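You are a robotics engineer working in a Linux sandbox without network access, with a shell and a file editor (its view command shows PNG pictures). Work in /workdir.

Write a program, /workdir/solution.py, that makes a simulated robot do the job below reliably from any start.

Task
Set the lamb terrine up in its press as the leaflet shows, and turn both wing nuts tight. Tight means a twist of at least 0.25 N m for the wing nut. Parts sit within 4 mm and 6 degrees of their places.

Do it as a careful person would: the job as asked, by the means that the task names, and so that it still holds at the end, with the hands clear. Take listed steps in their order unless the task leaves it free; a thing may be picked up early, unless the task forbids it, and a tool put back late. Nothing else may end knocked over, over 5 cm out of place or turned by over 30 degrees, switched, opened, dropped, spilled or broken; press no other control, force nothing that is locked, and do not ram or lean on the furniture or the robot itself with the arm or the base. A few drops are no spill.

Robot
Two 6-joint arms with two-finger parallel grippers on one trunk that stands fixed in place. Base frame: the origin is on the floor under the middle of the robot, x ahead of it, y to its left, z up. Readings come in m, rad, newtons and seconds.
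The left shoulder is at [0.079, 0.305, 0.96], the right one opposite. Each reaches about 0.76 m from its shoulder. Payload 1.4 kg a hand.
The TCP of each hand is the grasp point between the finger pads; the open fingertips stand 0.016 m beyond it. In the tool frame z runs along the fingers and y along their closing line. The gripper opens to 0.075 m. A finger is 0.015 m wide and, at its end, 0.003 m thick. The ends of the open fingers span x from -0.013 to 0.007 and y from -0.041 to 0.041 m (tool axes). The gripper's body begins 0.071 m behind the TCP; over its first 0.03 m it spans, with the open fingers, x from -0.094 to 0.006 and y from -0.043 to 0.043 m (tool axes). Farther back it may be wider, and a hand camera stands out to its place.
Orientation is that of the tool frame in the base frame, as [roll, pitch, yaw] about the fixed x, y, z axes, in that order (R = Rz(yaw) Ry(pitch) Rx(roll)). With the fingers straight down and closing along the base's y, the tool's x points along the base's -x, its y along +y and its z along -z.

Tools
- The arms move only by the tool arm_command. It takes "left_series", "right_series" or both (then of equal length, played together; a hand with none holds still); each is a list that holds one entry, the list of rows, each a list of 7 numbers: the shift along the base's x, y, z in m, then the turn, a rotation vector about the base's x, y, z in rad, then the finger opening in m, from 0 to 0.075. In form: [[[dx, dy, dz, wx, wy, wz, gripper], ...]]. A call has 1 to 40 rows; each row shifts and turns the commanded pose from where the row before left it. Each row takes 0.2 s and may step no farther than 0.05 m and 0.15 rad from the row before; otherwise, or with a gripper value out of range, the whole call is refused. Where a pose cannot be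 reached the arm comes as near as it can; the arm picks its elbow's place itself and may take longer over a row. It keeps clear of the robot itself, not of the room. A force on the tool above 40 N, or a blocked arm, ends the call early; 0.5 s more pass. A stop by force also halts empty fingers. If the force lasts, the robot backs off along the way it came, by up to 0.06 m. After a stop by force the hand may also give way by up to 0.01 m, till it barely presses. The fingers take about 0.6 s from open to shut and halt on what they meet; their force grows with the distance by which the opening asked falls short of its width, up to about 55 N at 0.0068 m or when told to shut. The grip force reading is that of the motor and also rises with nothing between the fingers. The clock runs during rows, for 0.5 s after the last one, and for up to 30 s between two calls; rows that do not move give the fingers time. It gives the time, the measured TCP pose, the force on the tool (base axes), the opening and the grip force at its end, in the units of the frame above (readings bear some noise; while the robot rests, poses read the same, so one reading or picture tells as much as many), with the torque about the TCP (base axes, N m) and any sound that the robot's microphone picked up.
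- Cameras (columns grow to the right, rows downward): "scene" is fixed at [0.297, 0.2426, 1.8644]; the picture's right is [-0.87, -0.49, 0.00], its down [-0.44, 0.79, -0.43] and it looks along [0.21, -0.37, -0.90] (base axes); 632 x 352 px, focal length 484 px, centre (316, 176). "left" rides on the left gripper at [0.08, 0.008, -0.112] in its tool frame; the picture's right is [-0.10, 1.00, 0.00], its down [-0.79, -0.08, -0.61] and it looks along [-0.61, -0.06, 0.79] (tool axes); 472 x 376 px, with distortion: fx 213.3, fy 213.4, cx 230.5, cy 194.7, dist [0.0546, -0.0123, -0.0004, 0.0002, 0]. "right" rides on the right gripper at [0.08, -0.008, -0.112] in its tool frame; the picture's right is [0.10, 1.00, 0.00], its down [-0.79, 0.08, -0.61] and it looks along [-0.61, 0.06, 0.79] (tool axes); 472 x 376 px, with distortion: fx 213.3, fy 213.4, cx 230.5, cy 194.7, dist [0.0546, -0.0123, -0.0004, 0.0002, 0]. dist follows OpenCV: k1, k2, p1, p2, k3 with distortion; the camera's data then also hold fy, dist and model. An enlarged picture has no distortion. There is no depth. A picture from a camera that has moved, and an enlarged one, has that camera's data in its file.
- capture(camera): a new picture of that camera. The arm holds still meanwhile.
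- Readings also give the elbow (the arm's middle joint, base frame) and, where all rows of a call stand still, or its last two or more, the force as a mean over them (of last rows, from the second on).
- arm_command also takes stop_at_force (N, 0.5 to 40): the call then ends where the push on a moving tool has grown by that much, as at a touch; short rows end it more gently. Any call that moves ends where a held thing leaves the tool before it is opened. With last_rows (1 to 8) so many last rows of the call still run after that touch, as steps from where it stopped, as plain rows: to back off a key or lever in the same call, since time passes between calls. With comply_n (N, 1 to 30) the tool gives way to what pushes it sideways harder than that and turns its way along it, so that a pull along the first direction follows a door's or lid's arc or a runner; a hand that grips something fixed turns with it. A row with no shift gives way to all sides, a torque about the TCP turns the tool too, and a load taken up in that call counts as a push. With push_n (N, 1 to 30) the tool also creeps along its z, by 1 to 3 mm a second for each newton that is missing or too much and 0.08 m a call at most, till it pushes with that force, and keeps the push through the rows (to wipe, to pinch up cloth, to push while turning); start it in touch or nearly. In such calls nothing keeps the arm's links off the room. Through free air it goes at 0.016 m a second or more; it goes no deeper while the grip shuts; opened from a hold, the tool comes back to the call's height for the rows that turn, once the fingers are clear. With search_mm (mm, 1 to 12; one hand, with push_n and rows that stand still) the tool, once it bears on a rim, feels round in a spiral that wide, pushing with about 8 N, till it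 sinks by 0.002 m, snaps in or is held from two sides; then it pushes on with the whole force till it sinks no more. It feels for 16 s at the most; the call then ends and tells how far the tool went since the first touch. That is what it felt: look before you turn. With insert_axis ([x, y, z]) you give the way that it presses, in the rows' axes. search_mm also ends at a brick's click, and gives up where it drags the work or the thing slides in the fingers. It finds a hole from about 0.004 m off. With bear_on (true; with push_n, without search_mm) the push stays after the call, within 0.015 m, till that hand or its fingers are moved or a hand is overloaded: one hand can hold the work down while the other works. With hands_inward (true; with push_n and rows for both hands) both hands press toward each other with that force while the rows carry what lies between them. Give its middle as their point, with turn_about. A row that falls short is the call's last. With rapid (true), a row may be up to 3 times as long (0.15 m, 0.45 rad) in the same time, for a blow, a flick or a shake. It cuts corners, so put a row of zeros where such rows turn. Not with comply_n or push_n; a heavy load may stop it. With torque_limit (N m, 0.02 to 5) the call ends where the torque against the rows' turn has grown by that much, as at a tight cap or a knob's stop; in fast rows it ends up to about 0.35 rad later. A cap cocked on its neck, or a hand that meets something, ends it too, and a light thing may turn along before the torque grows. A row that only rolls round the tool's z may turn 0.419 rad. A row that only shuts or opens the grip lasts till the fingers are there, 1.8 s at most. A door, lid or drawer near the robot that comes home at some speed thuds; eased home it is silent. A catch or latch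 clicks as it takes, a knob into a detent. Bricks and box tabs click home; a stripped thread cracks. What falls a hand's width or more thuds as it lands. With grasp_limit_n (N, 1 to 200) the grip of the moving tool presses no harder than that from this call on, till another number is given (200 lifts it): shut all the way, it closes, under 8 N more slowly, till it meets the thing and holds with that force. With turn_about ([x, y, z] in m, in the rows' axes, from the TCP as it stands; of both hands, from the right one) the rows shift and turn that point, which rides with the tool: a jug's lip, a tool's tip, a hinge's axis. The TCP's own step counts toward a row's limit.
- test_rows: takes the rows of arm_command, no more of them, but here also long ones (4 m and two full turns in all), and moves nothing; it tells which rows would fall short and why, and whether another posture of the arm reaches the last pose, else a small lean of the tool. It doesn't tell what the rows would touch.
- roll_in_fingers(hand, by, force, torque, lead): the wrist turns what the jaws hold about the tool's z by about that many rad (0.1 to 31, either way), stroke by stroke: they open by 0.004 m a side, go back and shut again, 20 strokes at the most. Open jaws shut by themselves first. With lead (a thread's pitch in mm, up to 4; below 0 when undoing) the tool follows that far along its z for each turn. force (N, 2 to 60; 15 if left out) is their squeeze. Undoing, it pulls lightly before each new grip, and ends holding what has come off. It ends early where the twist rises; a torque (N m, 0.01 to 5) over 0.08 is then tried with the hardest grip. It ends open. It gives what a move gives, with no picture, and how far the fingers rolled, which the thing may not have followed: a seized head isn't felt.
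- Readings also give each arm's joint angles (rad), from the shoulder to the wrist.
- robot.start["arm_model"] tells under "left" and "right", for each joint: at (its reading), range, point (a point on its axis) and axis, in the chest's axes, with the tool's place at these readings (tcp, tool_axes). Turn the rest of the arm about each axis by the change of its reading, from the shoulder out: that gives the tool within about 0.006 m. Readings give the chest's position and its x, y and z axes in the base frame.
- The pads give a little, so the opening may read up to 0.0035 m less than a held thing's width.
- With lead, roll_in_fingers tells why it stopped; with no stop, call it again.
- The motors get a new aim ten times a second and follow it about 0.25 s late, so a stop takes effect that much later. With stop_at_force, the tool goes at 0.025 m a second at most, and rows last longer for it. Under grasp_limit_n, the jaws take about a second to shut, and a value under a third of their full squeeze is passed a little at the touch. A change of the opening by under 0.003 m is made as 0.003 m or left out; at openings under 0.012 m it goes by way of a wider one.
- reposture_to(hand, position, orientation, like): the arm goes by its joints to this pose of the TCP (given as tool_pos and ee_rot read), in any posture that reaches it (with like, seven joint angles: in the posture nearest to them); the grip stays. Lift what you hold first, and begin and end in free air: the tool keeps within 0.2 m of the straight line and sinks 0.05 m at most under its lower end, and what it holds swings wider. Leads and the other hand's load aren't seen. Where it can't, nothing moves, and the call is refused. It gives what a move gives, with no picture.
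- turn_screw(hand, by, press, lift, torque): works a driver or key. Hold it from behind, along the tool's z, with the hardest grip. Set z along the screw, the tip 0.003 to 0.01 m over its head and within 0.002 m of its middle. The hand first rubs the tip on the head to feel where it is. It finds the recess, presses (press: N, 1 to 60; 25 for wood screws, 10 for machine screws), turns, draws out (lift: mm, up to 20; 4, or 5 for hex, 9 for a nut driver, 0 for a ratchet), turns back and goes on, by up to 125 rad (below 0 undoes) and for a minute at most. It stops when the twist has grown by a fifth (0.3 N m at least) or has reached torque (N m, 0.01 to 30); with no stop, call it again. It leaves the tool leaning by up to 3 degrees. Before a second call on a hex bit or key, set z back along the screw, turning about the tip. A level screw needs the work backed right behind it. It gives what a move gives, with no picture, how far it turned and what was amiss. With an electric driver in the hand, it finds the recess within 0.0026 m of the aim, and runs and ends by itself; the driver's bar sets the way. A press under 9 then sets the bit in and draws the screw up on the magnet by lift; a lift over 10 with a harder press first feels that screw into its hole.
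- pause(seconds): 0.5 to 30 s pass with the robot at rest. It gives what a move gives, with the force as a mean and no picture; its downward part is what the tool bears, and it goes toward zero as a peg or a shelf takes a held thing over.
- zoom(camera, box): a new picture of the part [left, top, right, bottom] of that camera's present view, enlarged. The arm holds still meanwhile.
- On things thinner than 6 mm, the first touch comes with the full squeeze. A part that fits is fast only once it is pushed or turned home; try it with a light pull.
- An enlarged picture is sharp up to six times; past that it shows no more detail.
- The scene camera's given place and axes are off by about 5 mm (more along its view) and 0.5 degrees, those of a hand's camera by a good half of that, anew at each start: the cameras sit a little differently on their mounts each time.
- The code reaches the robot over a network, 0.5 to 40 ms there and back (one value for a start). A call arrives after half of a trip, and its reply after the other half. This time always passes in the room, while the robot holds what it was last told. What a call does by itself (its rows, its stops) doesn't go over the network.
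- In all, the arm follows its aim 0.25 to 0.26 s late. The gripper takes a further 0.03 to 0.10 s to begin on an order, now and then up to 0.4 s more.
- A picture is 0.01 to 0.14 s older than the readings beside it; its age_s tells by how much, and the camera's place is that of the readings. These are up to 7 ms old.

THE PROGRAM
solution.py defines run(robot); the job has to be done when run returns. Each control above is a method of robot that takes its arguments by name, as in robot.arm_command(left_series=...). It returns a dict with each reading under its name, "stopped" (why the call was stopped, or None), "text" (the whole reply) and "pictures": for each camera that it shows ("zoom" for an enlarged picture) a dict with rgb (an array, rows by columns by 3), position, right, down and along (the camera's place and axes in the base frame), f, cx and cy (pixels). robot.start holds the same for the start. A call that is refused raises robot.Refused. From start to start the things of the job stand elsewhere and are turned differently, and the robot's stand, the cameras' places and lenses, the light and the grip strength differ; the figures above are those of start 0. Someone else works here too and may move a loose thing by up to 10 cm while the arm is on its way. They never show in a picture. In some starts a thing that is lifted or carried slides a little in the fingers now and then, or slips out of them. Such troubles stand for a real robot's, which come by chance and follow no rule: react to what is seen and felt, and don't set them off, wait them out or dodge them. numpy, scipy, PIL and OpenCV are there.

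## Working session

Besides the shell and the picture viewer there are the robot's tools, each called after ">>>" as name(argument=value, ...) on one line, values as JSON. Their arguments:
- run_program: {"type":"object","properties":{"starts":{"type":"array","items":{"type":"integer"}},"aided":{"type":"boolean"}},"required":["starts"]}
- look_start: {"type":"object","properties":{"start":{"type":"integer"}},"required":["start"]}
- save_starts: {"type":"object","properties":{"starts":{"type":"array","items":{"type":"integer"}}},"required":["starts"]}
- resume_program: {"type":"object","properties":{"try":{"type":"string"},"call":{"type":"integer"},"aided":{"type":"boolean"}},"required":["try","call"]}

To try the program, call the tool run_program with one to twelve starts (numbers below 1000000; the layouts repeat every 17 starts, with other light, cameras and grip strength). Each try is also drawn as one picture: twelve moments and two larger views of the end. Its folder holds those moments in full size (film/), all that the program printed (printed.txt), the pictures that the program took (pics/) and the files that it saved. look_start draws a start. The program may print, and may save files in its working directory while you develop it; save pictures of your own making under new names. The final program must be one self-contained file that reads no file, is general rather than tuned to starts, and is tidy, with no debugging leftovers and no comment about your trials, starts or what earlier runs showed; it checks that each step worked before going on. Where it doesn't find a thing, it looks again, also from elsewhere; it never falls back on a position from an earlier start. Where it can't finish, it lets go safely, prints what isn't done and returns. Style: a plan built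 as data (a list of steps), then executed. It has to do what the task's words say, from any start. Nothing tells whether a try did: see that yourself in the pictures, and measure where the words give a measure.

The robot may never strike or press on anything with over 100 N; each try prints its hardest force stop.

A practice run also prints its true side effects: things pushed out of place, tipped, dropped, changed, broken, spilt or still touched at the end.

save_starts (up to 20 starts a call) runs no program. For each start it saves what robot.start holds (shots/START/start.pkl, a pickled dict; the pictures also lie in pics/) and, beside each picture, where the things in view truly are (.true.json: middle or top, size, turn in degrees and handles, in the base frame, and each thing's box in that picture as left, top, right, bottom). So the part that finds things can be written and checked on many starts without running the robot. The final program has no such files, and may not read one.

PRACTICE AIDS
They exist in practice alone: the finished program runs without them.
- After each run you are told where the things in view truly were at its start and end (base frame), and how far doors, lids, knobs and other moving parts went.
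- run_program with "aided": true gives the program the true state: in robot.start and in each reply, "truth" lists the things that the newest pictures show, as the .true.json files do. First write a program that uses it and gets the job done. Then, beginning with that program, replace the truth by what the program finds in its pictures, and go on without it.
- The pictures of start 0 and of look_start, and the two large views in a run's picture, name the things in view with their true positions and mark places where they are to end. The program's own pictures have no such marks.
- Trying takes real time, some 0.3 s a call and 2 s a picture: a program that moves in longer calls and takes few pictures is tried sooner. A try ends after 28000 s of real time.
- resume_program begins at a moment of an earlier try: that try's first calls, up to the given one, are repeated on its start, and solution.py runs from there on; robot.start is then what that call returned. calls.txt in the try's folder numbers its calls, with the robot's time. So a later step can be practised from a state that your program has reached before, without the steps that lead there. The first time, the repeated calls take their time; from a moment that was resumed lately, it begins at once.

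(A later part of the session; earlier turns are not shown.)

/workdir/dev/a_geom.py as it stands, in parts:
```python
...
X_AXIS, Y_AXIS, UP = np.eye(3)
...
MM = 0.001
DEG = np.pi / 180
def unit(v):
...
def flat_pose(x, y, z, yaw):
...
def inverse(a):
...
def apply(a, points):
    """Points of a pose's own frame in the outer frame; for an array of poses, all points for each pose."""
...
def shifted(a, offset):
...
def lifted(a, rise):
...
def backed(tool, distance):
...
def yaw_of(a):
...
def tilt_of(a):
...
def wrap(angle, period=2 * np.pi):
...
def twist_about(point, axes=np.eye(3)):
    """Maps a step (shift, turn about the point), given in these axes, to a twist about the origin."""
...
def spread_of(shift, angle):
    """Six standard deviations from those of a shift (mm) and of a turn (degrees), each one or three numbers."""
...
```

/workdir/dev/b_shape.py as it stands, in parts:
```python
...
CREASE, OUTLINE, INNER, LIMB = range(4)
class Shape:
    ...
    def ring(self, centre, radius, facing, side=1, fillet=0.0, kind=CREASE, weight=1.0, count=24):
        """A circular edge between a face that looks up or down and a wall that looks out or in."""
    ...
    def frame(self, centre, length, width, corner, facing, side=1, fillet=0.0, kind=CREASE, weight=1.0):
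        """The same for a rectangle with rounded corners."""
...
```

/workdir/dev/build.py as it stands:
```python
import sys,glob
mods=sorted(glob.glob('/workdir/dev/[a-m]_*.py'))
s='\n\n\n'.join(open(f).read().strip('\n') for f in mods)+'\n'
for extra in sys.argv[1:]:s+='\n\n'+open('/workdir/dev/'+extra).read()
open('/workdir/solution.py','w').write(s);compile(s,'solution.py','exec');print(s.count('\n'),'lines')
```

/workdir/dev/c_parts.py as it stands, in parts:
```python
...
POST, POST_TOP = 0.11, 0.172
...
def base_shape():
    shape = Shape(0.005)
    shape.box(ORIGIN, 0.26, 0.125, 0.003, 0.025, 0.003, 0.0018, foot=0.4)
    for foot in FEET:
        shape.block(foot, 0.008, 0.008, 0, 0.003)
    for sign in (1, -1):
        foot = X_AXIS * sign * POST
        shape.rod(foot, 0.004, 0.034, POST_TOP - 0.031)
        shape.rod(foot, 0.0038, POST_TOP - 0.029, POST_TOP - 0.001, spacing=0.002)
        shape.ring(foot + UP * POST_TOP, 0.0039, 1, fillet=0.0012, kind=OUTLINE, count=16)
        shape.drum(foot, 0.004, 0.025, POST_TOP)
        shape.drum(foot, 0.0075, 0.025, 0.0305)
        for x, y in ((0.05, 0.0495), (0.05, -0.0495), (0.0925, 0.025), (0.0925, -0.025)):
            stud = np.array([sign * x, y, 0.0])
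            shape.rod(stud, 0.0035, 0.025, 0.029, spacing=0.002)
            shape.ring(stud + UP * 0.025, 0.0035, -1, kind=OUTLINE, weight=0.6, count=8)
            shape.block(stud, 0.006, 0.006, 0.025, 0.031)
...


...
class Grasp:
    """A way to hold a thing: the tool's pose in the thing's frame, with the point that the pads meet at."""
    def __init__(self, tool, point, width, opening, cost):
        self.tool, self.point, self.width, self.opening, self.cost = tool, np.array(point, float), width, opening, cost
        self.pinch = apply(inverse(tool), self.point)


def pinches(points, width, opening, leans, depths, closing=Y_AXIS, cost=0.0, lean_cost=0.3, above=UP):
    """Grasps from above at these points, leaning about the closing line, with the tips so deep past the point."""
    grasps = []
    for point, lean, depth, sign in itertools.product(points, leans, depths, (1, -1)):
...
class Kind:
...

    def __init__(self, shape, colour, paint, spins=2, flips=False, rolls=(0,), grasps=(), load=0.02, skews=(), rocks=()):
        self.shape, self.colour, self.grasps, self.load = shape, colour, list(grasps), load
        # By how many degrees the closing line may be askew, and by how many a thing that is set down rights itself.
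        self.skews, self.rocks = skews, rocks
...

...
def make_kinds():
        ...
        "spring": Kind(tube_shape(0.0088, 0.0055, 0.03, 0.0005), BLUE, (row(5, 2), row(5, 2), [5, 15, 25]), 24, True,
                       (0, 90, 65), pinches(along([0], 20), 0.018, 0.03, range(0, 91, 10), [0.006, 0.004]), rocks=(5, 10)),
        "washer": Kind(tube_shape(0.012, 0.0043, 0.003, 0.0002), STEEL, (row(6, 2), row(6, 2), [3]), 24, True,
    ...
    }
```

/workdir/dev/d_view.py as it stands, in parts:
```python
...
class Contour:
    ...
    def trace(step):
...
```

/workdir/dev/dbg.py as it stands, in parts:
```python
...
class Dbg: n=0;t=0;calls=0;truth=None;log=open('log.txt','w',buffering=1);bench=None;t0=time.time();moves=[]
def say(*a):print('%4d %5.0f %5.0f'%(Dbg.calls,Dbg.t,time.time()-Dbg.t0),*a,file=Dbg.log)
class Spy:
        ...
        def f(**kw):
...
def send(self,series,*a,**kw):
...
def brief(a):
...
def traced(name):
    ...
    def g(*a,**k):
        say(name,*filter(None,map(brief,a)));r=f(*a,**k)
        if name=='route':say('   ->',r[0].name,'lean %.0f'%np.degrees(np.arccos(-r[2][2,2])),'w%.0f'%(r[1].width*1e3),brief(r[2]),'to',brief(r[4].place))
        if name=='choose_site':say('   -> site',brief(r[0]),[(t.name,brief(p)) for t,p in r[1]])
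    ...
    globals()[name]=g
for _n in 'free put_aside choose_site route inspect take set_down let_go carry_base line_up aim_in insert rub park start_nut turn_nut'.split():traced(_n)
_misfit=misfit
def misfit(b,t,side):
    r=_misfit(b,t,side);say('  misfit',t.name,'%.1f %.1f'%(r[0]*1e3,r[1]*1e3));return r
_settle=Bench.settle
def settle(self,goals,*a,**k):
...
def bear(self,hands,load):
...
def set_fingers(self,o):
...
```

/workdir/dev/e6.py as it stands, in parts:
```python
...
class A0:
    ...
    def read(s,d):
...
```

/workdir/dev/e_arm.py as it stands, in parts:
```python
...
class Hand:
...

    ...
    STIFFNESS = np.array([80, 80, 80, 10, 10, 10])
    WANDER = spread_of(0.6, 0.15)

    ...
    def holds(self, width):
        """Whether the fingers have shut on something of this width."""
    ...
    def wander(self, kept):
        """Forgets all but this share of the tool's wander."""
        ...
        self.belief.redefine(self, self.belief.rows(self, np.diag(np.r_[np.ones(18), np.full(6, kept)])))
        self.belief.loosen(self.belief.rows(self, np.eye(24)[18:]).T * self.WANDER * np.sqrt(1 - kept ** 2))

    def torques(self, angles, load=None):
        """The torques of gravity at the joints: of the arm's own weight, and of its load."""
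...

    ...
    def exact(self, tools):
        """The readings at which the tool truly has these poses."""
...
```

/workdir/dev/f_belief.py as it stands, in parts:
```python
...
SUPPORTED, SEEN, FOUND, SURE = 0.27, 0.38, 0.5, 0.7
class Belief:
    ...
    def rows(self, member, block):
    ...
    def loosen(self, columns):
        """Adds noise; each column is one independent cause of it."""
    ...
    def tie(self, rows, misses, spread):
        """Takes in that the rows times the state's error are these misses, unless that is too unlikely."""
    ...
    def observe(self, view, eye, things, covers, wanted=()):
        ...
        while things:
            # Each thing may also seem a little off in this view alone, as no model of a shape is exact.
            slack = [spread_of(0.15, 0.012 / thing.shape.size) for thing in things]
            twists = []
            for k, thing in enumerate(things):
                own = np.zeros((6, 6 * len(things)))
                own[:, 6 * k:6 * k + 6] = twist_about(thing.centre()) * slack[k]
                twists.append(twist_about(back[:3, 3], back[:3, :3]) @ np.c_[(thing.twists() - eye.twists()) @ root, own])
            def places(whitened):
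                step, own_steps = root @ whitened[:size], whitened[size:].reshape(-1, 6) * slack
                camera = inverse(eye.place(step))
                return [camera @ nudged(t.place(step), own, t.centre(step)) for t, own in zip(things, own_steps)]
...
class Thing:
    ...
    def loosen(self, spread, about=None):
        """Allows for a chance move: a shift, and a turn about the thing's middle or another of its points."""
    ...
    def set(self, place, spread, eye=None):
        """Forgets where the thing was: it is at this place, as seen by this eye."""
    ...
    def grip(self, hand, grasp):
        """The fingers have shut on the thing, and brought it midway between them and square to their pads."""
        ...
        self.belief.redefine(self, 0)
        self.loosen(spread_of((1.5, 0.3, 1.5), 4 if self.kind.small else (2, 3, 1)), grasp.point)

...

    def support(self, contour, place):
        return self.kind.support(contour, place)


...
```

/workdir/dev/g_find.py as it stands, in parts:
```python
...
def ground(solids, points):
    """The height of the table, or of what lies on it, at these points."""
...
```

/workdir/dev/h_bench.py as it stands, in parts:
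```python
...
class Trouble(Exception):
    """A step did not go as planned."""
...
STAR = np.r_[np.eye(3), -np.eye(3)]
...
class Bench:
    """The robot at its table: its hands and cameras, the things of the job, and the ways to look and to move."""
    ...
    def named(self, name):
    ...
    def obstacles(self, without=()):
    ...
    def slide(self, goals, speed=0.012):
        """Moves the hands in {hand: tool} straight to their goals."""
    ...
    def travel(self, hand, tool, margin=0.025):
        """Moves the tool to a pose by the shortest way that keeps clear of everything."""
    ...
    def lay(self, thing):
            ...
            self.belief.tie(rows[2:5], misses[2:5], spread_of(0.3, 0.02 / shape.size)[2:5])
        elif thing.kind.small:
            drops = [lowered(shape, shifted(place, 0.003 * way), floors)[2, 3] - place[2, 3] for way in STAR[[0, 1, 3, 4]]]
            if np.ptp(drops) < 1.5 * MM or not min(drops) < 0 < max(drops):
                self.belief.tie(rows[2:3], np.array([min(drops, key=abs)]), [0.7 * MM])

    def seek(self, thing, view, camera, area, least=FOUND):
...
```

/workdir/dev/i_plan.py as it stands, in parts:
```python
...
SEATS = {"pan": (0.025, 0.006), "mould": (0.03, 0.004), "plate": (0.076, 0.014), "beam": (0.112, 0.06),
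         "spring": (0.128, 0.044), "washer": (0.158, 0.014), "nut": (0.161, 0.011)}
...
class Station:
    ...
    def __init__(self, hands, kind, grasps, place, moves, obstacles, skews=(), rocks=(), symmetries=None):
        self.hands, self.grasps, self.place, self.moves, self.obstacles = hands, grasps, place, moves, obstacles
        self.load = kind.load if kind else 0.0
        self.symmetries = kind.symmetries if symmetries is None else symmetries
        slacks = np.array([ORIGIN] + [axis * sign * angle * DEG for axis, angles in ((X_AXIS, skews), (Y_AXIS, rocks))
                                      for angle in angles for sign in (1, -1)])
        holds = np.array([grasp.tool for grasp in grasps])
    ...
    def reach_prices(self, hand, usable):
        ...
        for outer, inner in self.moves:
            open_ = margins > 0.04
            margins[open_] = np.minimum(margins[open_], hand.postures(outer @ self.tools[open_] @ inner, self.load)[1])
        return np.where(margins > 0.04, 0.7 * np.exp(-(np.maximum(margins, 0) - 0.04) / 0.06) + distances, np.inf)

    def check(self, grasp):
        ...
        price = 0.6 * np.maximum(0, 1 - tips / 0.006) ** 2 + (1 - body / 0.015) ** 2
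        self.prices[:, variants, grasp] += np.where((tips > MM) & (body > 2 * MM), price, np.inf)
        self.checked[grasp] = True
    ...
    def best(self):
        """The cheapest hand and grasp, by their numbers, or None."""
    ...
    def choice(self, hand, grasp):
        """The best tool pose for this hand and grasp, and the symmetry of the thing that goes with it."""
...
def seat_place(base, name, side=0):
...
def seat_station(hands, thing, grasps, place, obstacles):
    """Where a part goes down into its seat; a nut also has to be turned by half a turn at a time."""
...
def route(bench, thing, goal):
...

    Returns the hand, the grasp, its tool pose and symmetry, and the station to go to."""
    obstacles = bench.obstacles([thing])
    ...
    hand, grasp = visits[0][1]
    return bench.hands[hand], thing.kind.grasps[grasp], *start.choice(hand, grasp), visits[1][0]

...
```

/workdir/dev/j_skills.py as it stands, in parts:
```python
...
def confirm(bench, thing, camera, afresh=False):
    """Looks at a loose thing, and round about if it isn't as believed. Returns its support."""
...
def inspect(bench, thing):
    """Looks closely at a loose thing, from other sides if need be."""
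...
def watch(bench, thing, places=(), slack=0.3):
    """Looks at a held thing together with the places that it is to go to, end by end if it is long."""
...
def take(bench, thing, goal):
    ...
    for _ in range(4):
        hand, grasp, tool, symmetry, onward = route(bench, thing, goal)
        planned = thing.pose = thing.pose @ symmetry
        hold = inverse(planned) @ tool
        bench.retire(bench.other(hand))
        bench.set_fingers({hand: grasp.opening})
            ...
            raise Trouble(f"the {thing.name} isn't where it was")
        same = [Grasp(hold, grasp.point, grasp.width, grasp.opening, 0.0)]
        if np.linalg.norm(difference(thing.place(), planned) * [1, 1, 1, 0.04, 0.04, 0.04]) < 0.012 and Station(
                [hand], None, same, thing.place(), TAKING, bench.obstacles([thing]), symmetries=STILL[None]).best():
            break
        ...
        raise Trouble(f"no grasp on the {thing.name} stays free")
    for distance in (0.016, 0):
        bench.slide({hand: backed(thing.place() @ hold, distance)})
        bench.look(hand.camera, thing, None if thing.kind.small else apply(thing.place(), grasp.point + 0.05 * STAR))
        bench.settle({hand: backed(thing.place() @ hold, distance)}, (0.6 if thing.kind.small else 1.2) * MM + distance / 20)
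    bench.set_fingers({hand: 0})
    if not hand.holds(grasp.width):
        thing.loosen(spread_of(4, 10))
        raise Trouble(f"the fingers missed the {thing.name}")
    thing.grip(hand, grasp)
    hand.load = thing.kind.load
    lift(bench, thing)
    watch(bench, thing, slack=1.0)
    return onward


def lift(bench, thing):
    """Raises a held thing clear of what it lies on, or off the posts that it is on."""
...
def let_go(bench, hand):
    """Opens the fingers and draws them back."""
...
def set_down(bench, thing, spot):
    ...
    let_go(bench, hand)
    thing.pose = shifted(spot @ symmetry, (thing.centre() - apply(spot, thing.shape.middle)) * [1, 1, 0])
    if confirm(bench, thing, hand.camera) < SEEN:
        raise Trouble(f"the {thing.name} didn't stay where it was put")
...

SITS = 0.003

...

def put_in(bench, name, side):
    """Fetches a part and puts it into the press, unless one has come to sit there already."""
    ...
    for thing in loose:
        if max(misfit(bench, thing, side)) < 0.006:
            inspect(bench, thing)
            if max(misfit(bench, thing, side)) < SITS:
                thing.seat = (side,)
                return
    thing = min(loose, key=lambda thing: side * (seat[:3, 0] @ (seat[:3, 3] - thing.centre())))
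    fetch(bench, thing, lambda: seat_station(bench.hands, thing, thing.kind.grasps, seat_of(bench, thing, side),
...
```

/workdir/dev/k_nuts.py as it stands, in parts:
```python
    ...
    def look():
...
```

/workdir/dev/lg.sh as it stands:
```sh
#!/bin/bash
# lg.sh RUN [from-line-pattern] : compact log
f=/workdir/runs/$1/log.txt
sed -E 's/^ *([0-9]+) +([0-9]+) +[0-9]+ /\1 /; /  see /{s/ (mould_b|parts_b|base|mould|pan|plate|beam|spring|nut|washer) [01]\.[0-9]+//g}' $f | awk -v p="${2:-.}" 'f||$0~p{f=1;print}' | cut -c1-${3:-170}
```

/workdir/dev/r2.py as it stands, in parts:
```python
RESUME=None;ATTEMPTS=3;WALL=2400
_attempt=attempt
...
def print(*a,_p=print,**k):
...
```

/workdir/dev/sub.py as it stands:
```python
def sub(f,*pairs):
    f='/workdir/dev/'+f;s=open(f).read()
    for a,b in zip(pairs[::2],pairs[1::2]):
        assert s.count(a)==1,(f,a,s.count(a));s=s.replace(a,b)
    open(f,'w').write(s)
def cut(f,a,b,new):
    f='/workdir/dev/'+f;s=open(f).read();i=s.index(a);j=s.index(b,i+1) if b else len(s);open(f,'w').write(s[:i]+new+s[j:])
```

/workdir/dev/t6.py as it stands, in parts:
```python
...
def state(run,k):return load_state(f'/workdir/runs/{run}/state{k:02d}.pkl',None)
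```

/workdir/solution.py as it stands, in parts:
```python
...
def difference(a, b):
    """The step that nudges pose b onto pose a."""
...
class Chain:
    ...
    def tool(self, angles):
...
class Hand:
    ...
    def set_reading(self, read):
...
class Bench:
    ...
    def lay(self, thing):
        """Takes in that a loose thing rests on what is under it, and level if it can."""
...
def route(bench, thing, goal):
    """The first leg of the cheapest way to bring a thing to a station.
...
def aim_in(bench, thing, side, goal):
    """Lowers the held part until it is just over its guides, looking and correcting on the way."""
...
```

```bash
cd /workdir/dev; python - <<'E'
from sub import *
# per-view slack
sub('f_belief.py','''            # Each thing may also seem a little off in this view alone, as no model of a shape is exact.
            slack = [spread_of(0.15, 0.012 / thing.shape.size) for thing in things]
''','''            slacks = [thing.slack(eye.place()[:3, 3]) for thing in things]
''','twist_about(thing.centre()) * slack[k]','twist_about(thing.centre()) @ slacks[k]',
'''whitened[size:].reshape(-1, 6) * slack
''','''map(np.dot, slacks, whitened[size:].reshape(-1, 6))
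''','''    def support(self, contour, place):
        return self.kind.support(contour, place)
''','''    def slack(self, eye):
        """The ways in which the thing may seem off in one view alone, as no model of a shape is exact."""
        ray, axis = unit(self.centre() - eye), self.place()[:3, 2]
        across = unit(np.cross(ray, axis))
        return block_diag(*(np.c_[first, across, np.cross(first, across)] for first in (ray, axis))) * self.kind.slack

    def support(self, contour, place):
        return self.kind.support(contour, place)
''','''    def support(self, contour, place):
        return contour.support()
''','''    def slack(self, eye):
        return np.diag(spread_of(0.15, 0.05))

    def support(self, contour, place):
        return contour.support()
''','4 if self.kind.small else (2, 3, 1)','2.5 if self.kind.small else (2, 3, 1)')
sub('c_parts.py','''load=0.02, skews=(), rocks=()):
        self.shape, self.colour, self.grasps, self.load = shape, colour, list(grasps), load
''','''load=0.02, skews=(), rocks=(),
                 slack=None):
        self.shape, self.colour, self.grasps, self.load = shape, colour, list(grasps), load
        self.slack = spread_of(0.15, 0.012 / shape.size) if slack is None else slack
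''','''[0.006, 0.004]), rocks=(5, 10)),''','''[0.006, 0.004]), rocks=(5, 10),
                       slack=spread_of((4, 0.2, 0.6), (0, 18, 2))),''',
'''        shape.ring(foot + UP * POST_TOP, 0.0039, 1, fillet=0.0012, kind=OUTLINE, count=16)
''','''        shape.ring(foot + UP * POST_TOP, 0.0039, 1, fillet=0.0012, kind=OUTLINE, count=24)
''','''        self.pinch = apply(inverse(tool), self.point)
''','''        self.pinch = apply(inverse(tool), self.point)

    def moved(self, tool):
        """The same pinch with the tool at another pose in the thing's frame."""
        return Grasp(tool, apply(tool, self.pinch), self.width, self.opening, 0.0)
''')
sub('e_arm.py','WANDER = spread_of(0.6, 0.15)','WANDER = spread_of(1.0, 0.25)','''    def torques(self''','''    def loosen(self, times):
        """Allows for so many times the usual wander."""
        self.belief.loosen(self.belief.rows(self, np.eye(24)[18:]).T * self.WANDER * times)

    def torques(self''','''        self.belief.loosen(self.belief.rows(self, np.eye(24)[18:]).T * self.WANDER * np.sqrt(1 - kept ** 2))
''','''        self.loosen(np.sqrt(1 - kept ** 2))
''')
sub('h_bench.py','''        elif thing.kind.small:
            drops''','''        elif thing.kind.small:
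            heading = unit(axis * [1, 1, 0])
            if thing.kind.round and abs(axis[2]) < 0.3 and np.ptp(ground(floors, thing.centre() + 0.016 * np.outer([1, -1], heading))) < MM:
                self.belief.tie((np.cross(UP, heading) @ rows[3:])[None], axis[2:], [DEG])
            drops''')
# margins
sub('i_plan.py','''        self.load = kind.load if kind else 0.0
''','''        self.load = kind.load if kind else 0.0
        # A choice among grasps leaves some reach to spare for the one grasp that comes of it.
        self.spare = 0.04 if len(grasps) > 1 else 0.005
''','open_ = margins > 0.04','open_ = margins > self.spare','np.where(margins > 0.04,','np.where(margins > self.spare,',
'np.where((tips > MM) & (body > 2 * MM), price, np.inf)','np.where((tips > self.spare / 40) & (body > self.spare / 20), price, np.inf)')
sub('j_skills.py','''        planned = thing.pose = thing.pose @ symmetry
        hold = inverse(planned) @ tool
''','''        planned = thing.place()
        hold = inverse(planned) @ tool
''','hand, grasp, tool, symmetry, onward = route','hand, grasp, tool, onward = route',
'''        same = [Grasp(hold, grasp.point, grasp.width, grasp.opening, 0.0)]
''','',"[hand], None, same, thing.place()","[hand], None, [grasp.moved(hold)], thing.place()")
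sub('i_plan.py','''Returns the hand, the grasp, its tool pose and symmetry, and the station to go to."""''','''Returns the hand, the grasp, its tool pose and the station to go to."""''',
'''    return bench.hands[hand], thing.kind.grasps[grasp], *start.choice(hand, grasp), visits[1][0]''','''    tool, symmetry = start.choice(hand, grasp)
    grasp = thing.kind.grasps[grasp]
    return bench.hands[hand], grasp.moved(symmetry @ grasp.tool), tool, visits[1][0]''')
sub('dbg.py','brief(r[4].place)','brief(r[3].place)')
cut('j_skills.py','''    for distance in (0.016, 0):
        bench.slide({hand: backed(thing.place() @ hold''','''    thing.grip(hand, grasp)''','''    for distance in (0.016, 0):
        bench.slide({hand: backed(thing.place() @ hold, distance)})
        bench.look(hand.camera, thing, None if thing.kind.small else apply(thing.place(), grasp.point + 0.05 * STAR))
        bench.settle({hand: backed(thing.place() @ hold, distance)}, (0.7 if thing.kind.small else 1.2) * MM + distance / 20)
    bench.set_fingers({hand: 0})
    for _ in range(2 * (thing.shape.high[2] < 0.005)):
        if not hand.holds(grasp.width):
            # The fingers have passed over a flat thing, or caught on what is under it.
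            hold = inverse(thing.place()) @ lifted(hand.place(), np.sign(hand.gap - grasp.width) * 1.5 * MM)
            bench.set_fingers({hand: grasp.opening})
            bench.settle({hand: thing.place() @ hold}, 0.4 * MM)
            bench.set_fingers({hand: 0})
    if not hand.holds(grasp.width):
        thing.loosen(spread_of(4, 10))
        raise Trouble(f"the fingers missed the {thing.name}")
''')
sub('j_skills.py','''    thing.pose = shifted(spot @ symmetry, (thing.centre() - apply(spot, thing.shape.middle)) * [1, 1, 0])
    if confirm''','''    thing.pose = shifted(spot @ symmetry, (thing.centre() - apply(spot, thing.shape.middle)) * [1, 1, 0])
    if confirm''')
cut('j_skills.py','SITS = 0.003','def put_in(','''SITS = 0.004
# How far the arm is told past what a part bears on, and how far apart the turns of a search are.
PRESS, SPIRAL = 0.006, 0.0014


def seat_of(bench, thing, side):
    """Where a part belongs, given where the part under it has come to sit."""
    seat = seat_place(bench.base.place(), thing.name, side)
    under = {"mould": "pan", "plate": "mould"}.get(thing.name)
    if under is None:
        return seat
    own = inverse(seat) @ bench.named(under)[0].place()
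    return seat @ flat_pose(*own[:2, 3], 0, wrap(yaw_of(own), np.pi))


def in_seat(bench, thing, side):
    """A part's pose in the frame of its seat, and the symmetry that is taken out of it."""
    own = inverse(seat_of(bench, thing, side)) @ thing.place() @ thing.kind.symmetries
    nearest = np.trace(own, axis1=1, axis2=2).argmax()
    return own[nearest], thing.kind.symmetries[nearest]


def misfit(bench, thing, side):
    """How far a part is from its seat, with a degree of turn or tilt counted as 0.7 mm (less for a small part)."""
    own = in_seat(bench, thing, side)[0]
    middle = apply(own, thing.shape.middle) - thing.shape.middle
    angle = tilt_of(own) / 3 if thing.kind.small else max(abs(yaw_of(own)), 2 * tilt_of(own))
    return max(np.linalg.norm(middle[:2]), abs(middle[2]), angle / DEG * 0.7 * MM)


def rest_in_seat(bench, thing, side, spread):
    """Takes a part to lie level in its seat; only those in loose guides keep their own way to one side."""
    own, symmetry = in_seat(bench, thing, side)
    aside = np.r_[own[:2, 3], 0, yaw_of(own)] * ([0, 0, 0, 1] if SEATS[thing.name][0] > 0.1 else 1)
    thing.set(seat_of(bench, thing, side) @ flat_pose(*aside) @ inverse(symmetry), spread, bench.base)


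class Approach:
    """A held part on its way down into its seat."""

    def __init__(self, bench, thing, side):
        self.bench, self.thing, self.side, self.hand, self.entry = bench, thing, side, thing.hand, SEATS[thing.name][1]
        station = seat_station([self.hand], thing, [thing.hold()], seat_of(bench, thing, side), bench.obstacles())
        if not station.best():
            raise Trouble(f"the {thing.name} can't be put in as it is held")
        self.symmetry = station.choice(0, 0)[1]

    def place(self, rise, x=0.0, y=0.0, twist=0.0):
        return seat_of(self.bench, self.thing, self.side) @ flat_pose(x, y, rise, twist) @ self.symmetry

    def goal(self, *offsets):
        return {self.hand: self.place(*offsets) @ inverse(self.thing.pose)}

    def offsets(self):
        """The part's height over its seat, and its shifts and its twist to the side."""
        own = self.symmetry @ inverse(self.place(0)) @ self.thing.place() @ inverse(self.symmetry)
        return own[2, 3], np.r_[own[:2, 3], yaw_of(own)]

    def line_up(self):
        """Brings the part over its seat, and makes sure of where the press is."""
        bench, hand = self.bench, self.hand
        bench.travel(hand, self.goal(self.entry + 0.025)[hand])
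        bench.settle(self.goal(self.entry + 0.025), 3 * MM, 2)
        bench.base.loosen(spread_of(0.3, 0.1))
        for doubt in (1, 3):
            hand.loosen(doubt)
            if bench.look(hand.camera, bench.base) >= FOUND:
                break
        watch(bench, self.thing, slack=1.5)

    def aim(self):
        """Lowers the part until it is just over its guides, looking and correcting on the way."""
        for rise, tolerance in ((0.012, 1.5 * MM), (0.005, 0.9 * MM)):
            self.bench.slide(self.goal(self.entry + rise), 0.005)
            watch(self.bench, self.thing, [self.place(self.entry - 0.006)])
            self.bench.settle(self.goal(self.entry + rise), tolerance)

    def spiral(self, steps):
        """The shifts and the twist after so many steps of a search, which is widest along the camera's line of sight."""
        radius = np.sqrt(SPIRAL * steps * MM / np.pi)
        angle = 2 * np.pi * radius / SPIRAL
        sight = unit((self.symmetry @ inverse(self.place(0)) @ self.hand.camera.place())[:3, 3] * [1, 1, 0])
        shift = 1.2 * np.cos(angle) * sight + 0.7 * np.sin(angle) * np.cross(UP, sight)
        return radius * np.r_[shift[:2], 0 if self.thing.kind.small else 1.4 * np.sin(1.6 * angle) / self.thing.shape.size]

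    def feel_down(self, depth, patience=30):
        """Lowers the part in small steps, and slides it round in a spiral wherever it bears on a rim.

        Returns whether it has come down to this height over its seat."""
        hand = self.hand
        height, aside = self.offsets()
        told, level, centre, searched = height, height, aside * (height < self.entry - 0.003), 0
        while height > depth and searched < patience:
            guided = height < self.entry - 0.003
            told -= 0.003 if guided else 0.0012
            if told < height - PRESS:
                told, searched = height - PRESS, searched + 1
            wanted = centre + self.spiral(searched)
            if self.bench.send({hand: ([hand.exact(self.goal(told, *wanted)[hand])], hand.opening)}):
                return False
            height, aside = self.offsets()
            if searched or not guided:
                miss = hand.exact(self.goal(height, *wanted)[hand]) - hand.exact(self.goal(height, *aside)[hand])
                hand.trim = np.clip(hand.trim + 0.6 * miss, -0.07, 0.07)
            if height < level - 0.002:
                level, centre, searched = height, aside if searched > 2 or guided else centre, 0
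        return height <= depth


def insert(bench, thing, side):
    """Lowers the held part into its seat and lets it go there."""
    way = Approach(bench, thing, side)
    guided = max(way.entry - 0.006, 0.0018)

    def goes_in():
        way.aim()
        way.feel_down(guided)
        watch(bench, thing, [thing.place()], 0.8)
        return way.offsets()[0] < guided + (0.002 if way.entry > 0.01 else 0.0005)

    way.line_up()
    if not any(goes_in() for _ in range(4)):
        raise Trouble(f"the {thing.name} doesn't go in")
    way.feel_down(0.002, 20)
    bench.bear([way.hand], -0.1)
    let_go(bench, way.hand)
    if thing.kind.small:
        rest_in_seat(bench, thing, side, spread_of(1, 2))
    if confirm(bench, thing, way.hand.camera) < SEEN or misfit(bench, thing, side) > SITS:
        raise Trouble(f"the {thing.name} doesn't sit in its place")
    take_as_seated(bench, thing, side)


def take_as_seated(bench, thing, side):
    rest_in_seat(bench, thing, side, spread_of((0.6, 0.6, 0.4), 0.025 / thing.shape.size))
    thing.seat = (side,)


''')
sub('j_skills.py','''        if max(misfit(bench, thing, side)) < 0.006:
            inspect(bench, thing)
            if max(misfit(bench, thing, side)) < SITS:
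                thing.seat = (side,)
                return
''','''        if misfit(bench, thing, side) < 2 * SITS:
            inspect(bench, thing)
            if misfit(bench, thing, side) < 0.7 * SITS:
                return take_as_seated(bench, thing, side)
''')
sub('dbg.py',"carry_base line_up aim_in insert rub park","carry_base insert park","'%.1f %.1f'%(r[0]*1e3,r[1]*1e3));return r","'%.1f'%(r*1e3));return r",
'_settle=Bench.settle','''_fd=Approach.feel_down;_off=Approach.offsets
def offsets(self):
    r=_off(self);Dbg.trace.append(r);return r
def feel_down(self,*a):
    Dbg.trace=[];r=_fd(self,*a);T=Dbg.trace;k=max(1,len(T)//14);say('  feel',r,len(T),' '.join('%.1f(%.0f,%.0f)'%(h*1e3,*s[:2]*1e3) for h,s in T[:-1:k]+T[-1:]));return r
Dbg.trace=[];Approach.offsets=offsets;Approach.feel_down=feel_down
_settle=Bench.settle''')
E
grep -n "aim_in\|line_up\|misfit" k_nuts.py
```

```text
35:        goal = line_up(bench, nut, side)
36:        aim_in(bench, nut, side, goal)
47:            if bench.look(hand.camera, nut) < SEEN or misfit(bench, nut, side)[0] > SITS:
```

```bash
cd /workdir/dev; python - <<'E'
from sub import *
sub('k_nuts.py','''        goal = line_up(bench, nut, side)
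        aim_in(bench, nut, side, goal)
        bench.slide(goal(SEATS["nut"][1] - 0.004), 0.002)
''','''        way = Approach(bench, nut, side)
        way.line_up()
        way.aim()
        way.feel_down(way.entry - 0.003, 3)
''','misfit(bench, nut, side)[0] > SITS','np.linalg.norm(in_seat(bench, nut, side)[0][:2, 3]) > SITS')
sub('r2.py','WALL=2400','WALL=2700')
E
python build.py dbg.py r2.py; python -m pyflakes ../solution.py 2>/dev/null | head; export OMP_NUM_THREADS=1 OPENBLAS_NUM_THREADS=1; cat t6.py; cat > t7.py <<'E'
exec(open('/workdir/dev/t6.py').read())
b=state('019_start7',8)
w=b.named('washer')[0];print(misfit(b,w,1),misfit(b,b.named('spring')[0],1),misfit(b,b.named('spring')[0],-1),misfit(b,b.named('mould')[0],0))
st=seat_station(b.hands,w,w.kind.grasps,seat_of(b,w,1),b.obstacles([w]));h,g,tool,on=route(b,w,st)
h.set_reading(h.chain.tool(h.exact(tool)));w.grip(h,g);print(w.pose)
way=Approach(b,w,1);h.set_reading(h.chain.tool(h.exact(way.goal(.02,.001,.002)[h])));print(way.offsets(),way.spiral(5),w.slack(h.camera.place()[:3,3]).shape)
s=b.named('spring')[0];p=s.place();rest_in_seat(b,s,1 if misfit(b,s,1)<.01 else -1,spread_of(1,2));print(difference(s.place(),p));b.lay(s)
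E
python t7.py
```

```text
2691 lines
# helpers for offline work with saved states
import os
_src=open('/workdir/dev/lib.py').read();exec(_src)
_d=open('/workdir/dev/dbg.py').read();import io,traceback
class Spy:pass
exec(_d[_d.index('def load_state'):_d.index('def brief')])
class Dbg:pass
def state(run,k):return load_state(f'/workdir/runs/{run}/state{k:02d}.pkl',None)Traceback (most recent call last):
  File "/workdir/dev/t7.py", line 3, in <module>
    w=b.named('washer')[0];print(misfit(b,w,1),misfit(b,b.named('spring')[0],1),misfit(b,b.named('spring')[0],-1),misfit(b,b.named('mould')[0],0))
      ^^^^^^^
AttributeError: 'tuple' object has no attribute 'named'
```

```bash
cd /workdir/dev; export OMP_NUM_THREADS=1 OPENBLAS_NUM_THREADS=1; sed -i "s/b=state('019_start7',8)/b=state('019_start7',8)[0]/" t7.py; python t7.py; timeout 500 python t1.py 0 3 2>&1 | tail -12 | cut -c1-220
```

```text
0.44133945204788805 0.21883034400258056 0.002105836205615011 0.0006603339428152024
[[-0.542  0.542 -0.643 -0.   ]
 [ 0.707  0.707  0.    -0.   ]
 [ 0.455 -0.455 -0.766  0.013]
 [ 0.     0.     0.     1.   ]]
(np.float64(0.01999999991541146), array([0.001, 0.002, 0.   ])) [-0.     0.002  0.   ] (6, 6)
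[ 0.001 -0.001  0.002  0.032 -0.023  0.   ]
17 28s  MOU!89 par88 bas57 mou91 pan77 pla83 bea81 spr84 spr81 nut79 nut77 was92 was91 spr NONE |NUT!30 was NONE
18 27s  MOU!98 par92 bas65 mou87 pan77 pla90 bea76 spr88 spr82 nut78 nut78 was94 was92 spr NONE |NUT!37 WAS!52
19 29s  mou87 par78 bas56 mou94 pan77 pla91 bea79 spr83 spr74 nut77 nut73 was93 was93 spr NONE |NUT!28 WAS!50
```

>>> run_program(starts=[7,12,2,8,13], aided=true)

```text
start 7: the program ran to its end; ended at 1102 s after 935 calls; force stops 0; side effects: none; picture: runs/021_start7/film.png
truly, at the start (base frame, m): press base middle [0.684, 0.059, 0.816], turned -88.0 degrees; drip pan middle [0.52, 0.215, 0.748], turned -90.0 degrees; terrine mould middle [0.405, 0.22, 0.77], turned -90.0 degrees; pressing plate middle [0.465, 0.073, 0.758], turned 0.0 degrees; press beam middle [0.533, -0.125, 0.748], turned -90.0 degrees; press spring middle [0.582, 0.023, 0.745], turned 1.0 degrees; thick washer middle [0.465, -0.16, 0.749], turned 90.0 degrees; press spring middle [0.486, -0.035, 0.755], turned 49.0 degrees; thick washer middle [0.465, -0.22, 0.749], turned 90.0 degrees; wing nut middle [0.578, -0.17, 0.738], turned 91.0 degrees; wing nut middle [0.393, -0.032, 0.748], turned -13.0 degrees; spout cap middle [0.392, 0.46, 0.748], turned 90.0 degrees; mixing wheel middle [0.392, 0.375, 0.754], turned 90.0 degrees; drying board middle [0.437, 0.42, 0.739], turned -90.0 degrees; shaker lid middle [0.477, 0.468, 0.766], turned 90.0 degrees; sealing ring middle [0.477, 0.375, 0.75], turned 90.0 degrees
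truly, at the end (base frame, m): press base middle [0.424, 0.174, 0.826], turned -89.0 degrees; drip pan middle [0.423, 0.175, 0.773], turned 91.0 degrees; terrine mould middle [0.423, 0.175, 0.799], turned -89.0 degrees; pressing plate middle [0.423, 0.175, 0.834], turned 91.0 degrees; press beam middle [0.424, 0.173, 0.86], turned -90.0 degrees; press spring middle [0.423, 0.282, 0.883], turned 72.0 degrees; thick washer middle [0.422, 0.282, 0.899], turned 136.0 degrees; press spring middle [0.425, 0.066, 0.883], turned 32.0 degrees; thick washer middle [0.425, 0.065, 0.899], turned 118.0 degrees; wing nut middle [0.578, -0.17, 0.738], turned 91.0 degrees; wing nut middle [0.412, -0.089, 0.75], turned 59.0 degrees; spout cap middle [0.392, 0.46, 0.748], turned 90.0 degrees; mixing wheel middle [0.392, 0.375, 0.754], turned 90.0 degrees; drying board middle [0.437, 0.42, 0.739], turned -90.0 degrees; shaker lid middle [0.477, 0.468, 0.766], turned 90.0 degrees

start 12: the program ran to its end; ended at 1032 s after 872 calls; force stops 0; side effects: none; picture: runs/021_start12/film.png
truly, at the start (base frame, m): press base middle [0.582, 0.051, 0.816], turned 94.0 degrees; drip pan middle [0.42, 0.215, 0.748], turned -90.0 degrees; terrine mould middle [0.305, 0.22, 0.77], turned -90.0 degrees; pressing plate middle [0.365, 0.073, 0.758], turned 0.0 degrees; press beam middle [0.433, -0.125, 0.748], turned -90.0 degrees; press spring middle [0.422, 0.023, 0.745], turned 95.0 degrees; thick washer middle [0.365, -0.16, 0.749], turned 90.0 degrees; press spring middle [0.367, -0.016, 0.755], turned -99.0 degrees; thick washer middle [0.365, -0.22, 0.749], turned 90.0 degrees; wing nut middle [0.293, -0.1, 0.748], turned 151.0 degrees; wing nut middle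 [0.309, -0.243, 0.748], turned 124.0 degrees; spout cap middle [0.292, 0.46, 0.748], turned 90.0 degrees; shaker lid middle [0.377, 0.468, 0.766], turned 90.0 degrees; mixing wheel middle [0.292, 0.375, 0.754], turned 90.0 degrees; press parts board middle [0.365, -0.125, 0.743], turned -90.0 degrees; drying board middle [0.337, 0.42, 0.739], turned -90.0 degrees
truly, at the end (base frame, m): press base middle [0.325, 0.171, 0.826], turned 90.0 degrees; drip pan middle [0.324, 0.172, 0.773], turned -90.0 degrees; terrine mould middle [0.323, 0.173, 0.799], turned -90.0 degrees; pressing plate middle [0.322, 0.174, 0.834], turned -90.0 degrees; press beam middle [0.325, 0.171, 0.86], turned -90.0 degrees; press spring middle [0.323, 0.28, 0.883], turned -172.0 degrees; thick washer middle [0.323, 0.279, 0.899], turned 122.0 degrees; press spring middle [0.326, 0.064, 0.883], turned -29.0 degrees; thick washer middle [0.326, 0.063, 0.899], turned 5.0 degrees; wing nut middle [0.501, 0.216, 0.737], turned 56.0 degrees; wing nut middle [0.309, -0.243, 0.748], turned 124.0 degrees; spout cap middle [0.292, 0.46, 0.748], turned 90.0 degrees; goat cheese round middle [0.267, 0.673, 0.748], turned 90.0 degrees; mixing wheel middle [0.292, 0.375, 0.754], turned 90.0 degrees; shaker lid middle [0.377, 0.468, 0.766], turned 90.0 degrees; drying board middle [0.337, 0.42, 0.739], turned -90.0 degrees

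start 2: the program ran to its end; ended at 1724 s after 1317 calls; force stops 0; side effects: press nut1 is still touched; picture: runs/021_start2/film.png
truly, at the start (base frame, m): press base middle [0.625, -0.158, 0.816], turned -93.0 degrees; drip pan middle [0.47, 0.165, 0.748], turned -90.0 degrees; terrine mould middle [0.355, 0.17, 0.77], turned -90.0 degrees; pressing plate middle [0.415, 0.024, 0.758], turned 0.0 degrees; press beam middle [0.483, -0.175, 0.748], turned -90.0 degrees; press spring middle [0.401, -0.02, 0.745], turned -56.0 degrees; thick washer middle [0.415, -0.21, 0.749], turned 90.0 degrees; press spring middle [0.415, -0.145, 0.755], turned 90.0 degrees; thick washer middle [0.415, -0.27, 0.749], turned 90.0 degrees; wing nut middle [0.307, -0.17, 0.739], turned 10.0 degrees; wing nut middle [0.372, -0.185, 0.748], turned -55.0 degrees; spout cap middle [0.342, 0.41, 0.748], turned 90.0 degrees; mixing wheel middle [0.342, 0.325, 0.754], turned 90.0 degrees; shaker lid middle [0.427, 0.418, 0.766], turned 90.0 degrees; drying board middle [0.387, 0.37, 0.739], turned -90.0 degrees; sealing ring middle [0.427, 0.325, 0.75], turned 90.0 degrees
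truly, at the end (base frame, m): press base middle [0.374, 0.126, 0.826], turned -91.0 degrees; drip pan middle [0.374, 0.126, 0.773], turned -91.0 degrees; terrine mould middle [0.375, 0.124, 0.799], turned -91.0 degrees; pressing plate middle [0.375, 0.124, 0.834], turned -91.0 degrees; press beam middle [0.373, 0.126, 0.861], turned -92.0 degrees; thick washer middle [0.376, 0.235, 0.898], turned 114.0 degrees; press spring middle [0.371, 0.018, 0.887], turned -138.0 degrees; thick washer middle [0.371, 0.018, 0.903], turned 42.0 degrees; wing nut middle [0.376, 0.234, 0.909], turned 0.0 degrees; wing nut middle [0.371, 0.018, 0.915], turned -61.0 degrees; mould board middle [0.415, 0.126, 0.735], turned -90.0 degrees; press parts board middle [0.416, -0.174, 0.743], turned -90.0 degrees; mixing wheel middle [0.342, 0.325, 0.754], turned 90.0 degrees; sealing ring middle [0.427, 0.325, 0.75], turned 90.0 degrees; shaker beaker middle [0.53, 0.32, 0.796], turned -90.0 degrees; drying board middle [0.387, 0.37, 0.739], turned -90.0 degrees

start 8: the program ran to its end; ended at 1213 s after 1090 calls; force stops 0; side effects: press nut1 on the floor; picture: runs/021_start8/film.png
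truly, at the start (base frame, m): press base middle [0.635, 0.047, 0.816], turned -92.0 degrees; drip pan middle [0.463, 0.206, 0.748], turned -95.0 degrees; terrine mould middle [0.327, 0.217, 0.77], turned -98.0 degrees; pressing plate middle [0.397, 0.069, 0.758], turned -5.0 degrees; press beam middle [0.483, -0.125, 0.748], turned -90.0 degrees; press spring middle [0.543, -0.106, 0.739], turned 87.0 degrees; thick washer middle [0.415, -0.16, 0.749], turned 90.0 degrees; press spring middle [0.443, -0.072, 0.755], turned 2.0 degrees; thick washer middle [0.415, -0.22, 0.749], turned 90.0 degrees; wing nut middle [0.377, -0.096, 0.748], turned 86.0 degrees; wing nut middle [0.306, -0.025, 0.739], turned 81.0 degrees; mould board middle [0.405, 0.171, 0.735], turned -95.0 degrees; press parts board middle [0.415, -0.125, 0.743], turned -90.0 degrees; mixing wheel middle [0.342, 0.375, 0.754], turned 90.0 degrees; sealing ring middle [0.427, 0.375, 0.75], turned 90.0 degrees; shaker beaker middle [0.53, 0.37, 0.796], turned -90.0 degrees
truly, at the end (base frame, m): press base middle [0.427, 0.176, 0.826], turned -99.0 degrees; drip pan middle [0.426, 0.177, 0.773], turned 81.0 degrees; terrine mould middle [0.425, 0.176, 0.799], turned 80.0 degrees; pressing plate middle [0.425, 0.177, 0.834], turned 80.0 degrees; press beam middle [0.427, 0.176, 0.86], turned -99.0 degrees; press spring middle [0.41, 0.07, 0.883], turned 60.0 degrees; thick washer middle [0.445, 0.283, 0.899], turned 113.0 degrees; press spring middle [0.444, 0.283, 0.883], turned 36.0 degrees; thick washer middle [0.41, 0.07, 0.899], turned 120.0 degrees; wing nut middle [0.377, -0.096, 0.748], turned 86.0 degrees; spout cap middle [0.342, 0.46, 0.748], turned 90.0 degrees; mixing wheel middle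 [0.342, 0.375, 0.754], turned 90.0 degrees; drying board middle [0.387, 0.42, 0.739], turned -90.0 degrees; shaker lid middle [0.427, 0.468, 0.766], turned 90.0 degrees; tea towel middle [0.438, -0.429, 0.759], its own corners [[0.587, -0.384, 0.737], [0.45, -0.407, 0.737], [0.318, -0.503, 0.748], [0.409, -0.442, 0.788]], 19% lying open

start 13: the program ran to its end; ended at 1162 s after 1111 calls; force stops 0; side effects: none; picture: runs/021_start13/film.png
truly, at the start (base frame, m): press base middle [0.63, 0.08, 0.816], turned 97.0 degrees; drip pan middle [0.464, 0.221, 0.748], turned -90.0 degrees; terrine mould middle [0.349, 0.226, 0.77], turned -90.0 degrees; pressing plate middle [0.409, 0.079, 0.758], turned 0.0 degrees; press beam middle [0.483, -0.125, 0.748], turned -90.0 degrees; press spring middle [0.512, 0.107, 0.755], turned -112.0 degrees; thick washer middle [0.415, -0.16, 0.749], turned 90.0 degrees; press spring middle [0.51, 0.026, 0.744], turned 44.0 degrees; thick washer middle [0.415, -0.22, 0.749], turned 90.0 degrees; wing nut middle [0.527, -0.118, 0.738], turned 90.0 degrees; wing nut middle [0.367, -0.075, 0.748], turned -91.0 degrees; press parts board middle [0.415, -0.125, 0.743], turned -90.0 degrees; spout cap middle [0.342, 0.46, 0.748], turned 90.0 degrees; mixing wheel middle [0.342, 0.375, 0.754], turned 90.0 degrees; shaker lid middle [0.427, 0.468, 0.766], turned 90.0 degrees; drying board middle [0.387, 0.42, 0.739], turned -90.0 degrees
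truly, at the end (base frame, m): press base middle [0.367, 0.183, 0.826], turned 89.0 degrees; drip pan middle [0.368, 0.184, 0.773], turned -91.0 degrees; terrine mould middle [0.368, 0.184, 0.799], turned -91.0 degrees; pressing plate middle [0.367, 0.184, 0.834], turned -91.0 degrees; press beam middle [0.368, 0.183, 0.86], turned -92.0 degrees; press spring middle [0.371, 0.291, 0.883], turned 60.0 degrees; thick washer middle [0.415, -0.16, 0.749], turned 90.0 degrees; press spring middle [0.364, 0.075, 0.883], turned -125.0 degrees; thick washer middle [0.415, -0.22, 0.749], turned 90.0 degrees; wing nut middle [0.527, -0.118, 0.738], turned 90.0 degrees; wing nut middle [0.367, -0.075, 0.748], turned -91.0 degrees; spout cap middle [0.342, 0.46, 0.748], turned 90.0 degrees; mixing wheel middle [0.342, 0.375, 0.754], turned 90.0 degrees; drying board middle [0.387, 0.42, 0.739], turned -90.0 degrees; shaker lid middle [0.427, 0.468, 0.766], turned 90.0 degrees; tea towel middle [0.438, -0.429, 0.759], its own corners [[0.587, -0.384, 0.737], [0.45, -0.407, 0.737], [0.318, -0.503, 0.748], [0.409, -0.442, 0.788]], 19% lying open
```

```bash
cd /workdir/dev; for s in 7 12 2 8 13; do echo "== $s"; ./lg.sh 021_start$s | grep -E "STEP|PRINT|END|STOPPED|feel|insert|start_nut" | awk '/STEP/{next} /insert|start_nut/{printf "\n%s %s:",$1,$3;next} /feel/{printf " %s%s",substr($3,1,1),$4;next} {$1="";printf " [%s]",substr($0,8,110)}' | cut -c1-330; echo; done
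```

```text
== 7
 [stand the base within reach: the base doesn't stand well]
234 pan: T10 T1
284 mould: T26 T1
339 plate: T23 F26 [lay the pressing plate on the terrine: the plate doesn't sit in its place]
440 plate: T12 T5
513 beam: T12 T23
585 spring: T29 T38
687 spring: T13 T16
751 washer: T31 T4
821 washer: T9 T4 [start the first wing nut: the nut isn't where it was] [start the first wing nut: the nut isn't where it was] [start the first wing nut: the nut isn't where it was] [Not done: start the first wing nut; start the second wing nut; run the wing nuts down; turn both wing nuts tig]

== 12

181 pan: T14 T8 T1
249 mould: T7 T1
285 plate: T12 T4
336 beam: T12 T30
415 spring: T9 T13
474 spring: F37 T30 T55
640 washer: T15 T2
687 washer: T9 T4
758 nut: F10 [start the first wing nut: the nut didn't stay on its post] [start the first wing nut: the nut can't be put down as it is held] [start the first wing nut: the nut can't be put down as it is held] [Not done: start the first wing nut; start the second wing nut; run the wing nuts down; turn both wing nuts tig]

== 2

268 pan: T10 T1
310 mould: T9 T1
350 plate: T9 T4
397 beam: T22 T48
506 spring: T39 T42
625 spring: T10 T88
756 washer: F38 T34 T5
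876 washer: T32 T4
969 nut: F10
1043 nut: F10 [D stopped in row 3 (left hand): the torque grew by the amount asked; the commanded pose is now the measured on] [D stopped in row 3 (left hand): the torque grew by the amount asked; the commanded pose is now the measured on] [stemExit('wall')]

== 8

158 pan: T31 T1
219 mould: T31 T1
283 plate: T30 T8
354 beam: T27 F121
546 spring: T13 T16
618 spring: T10 F47
709 washer: T46 T19
807 washer: T9 T3
899 nut: F12 [start the first wing nut: the nut didn't stay on its post]
967 nut: F12 [start the first wing nut: the nut didn't stay on its post] [start the first wing nut: not found: nut] [Not done: start the first wing nut; start the second wing nut; run the wing nuts down; turn both wing nuts tig]

== 13
 [stand the base within reach: there is no site for the base within reach]
188 pan: T15 T25 F51 T7 T1
356 mould: T8 T1
395 plate: T10 T4
442 beam: T9 T19
506 spring: T10 F30
579 spring: T32 F68 [put the second spring on: the spring doesn't sit in its place]
747 spring: F76 F43 F38 F41 [put the second spring on: the spring doesn't go in]
1044 spring: T14 F34 [put the second spring on: the spring doesn't sit in its place] [Not done: put the second spring on; put the first washer on; put the second washer on; start the first wing nu]
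```

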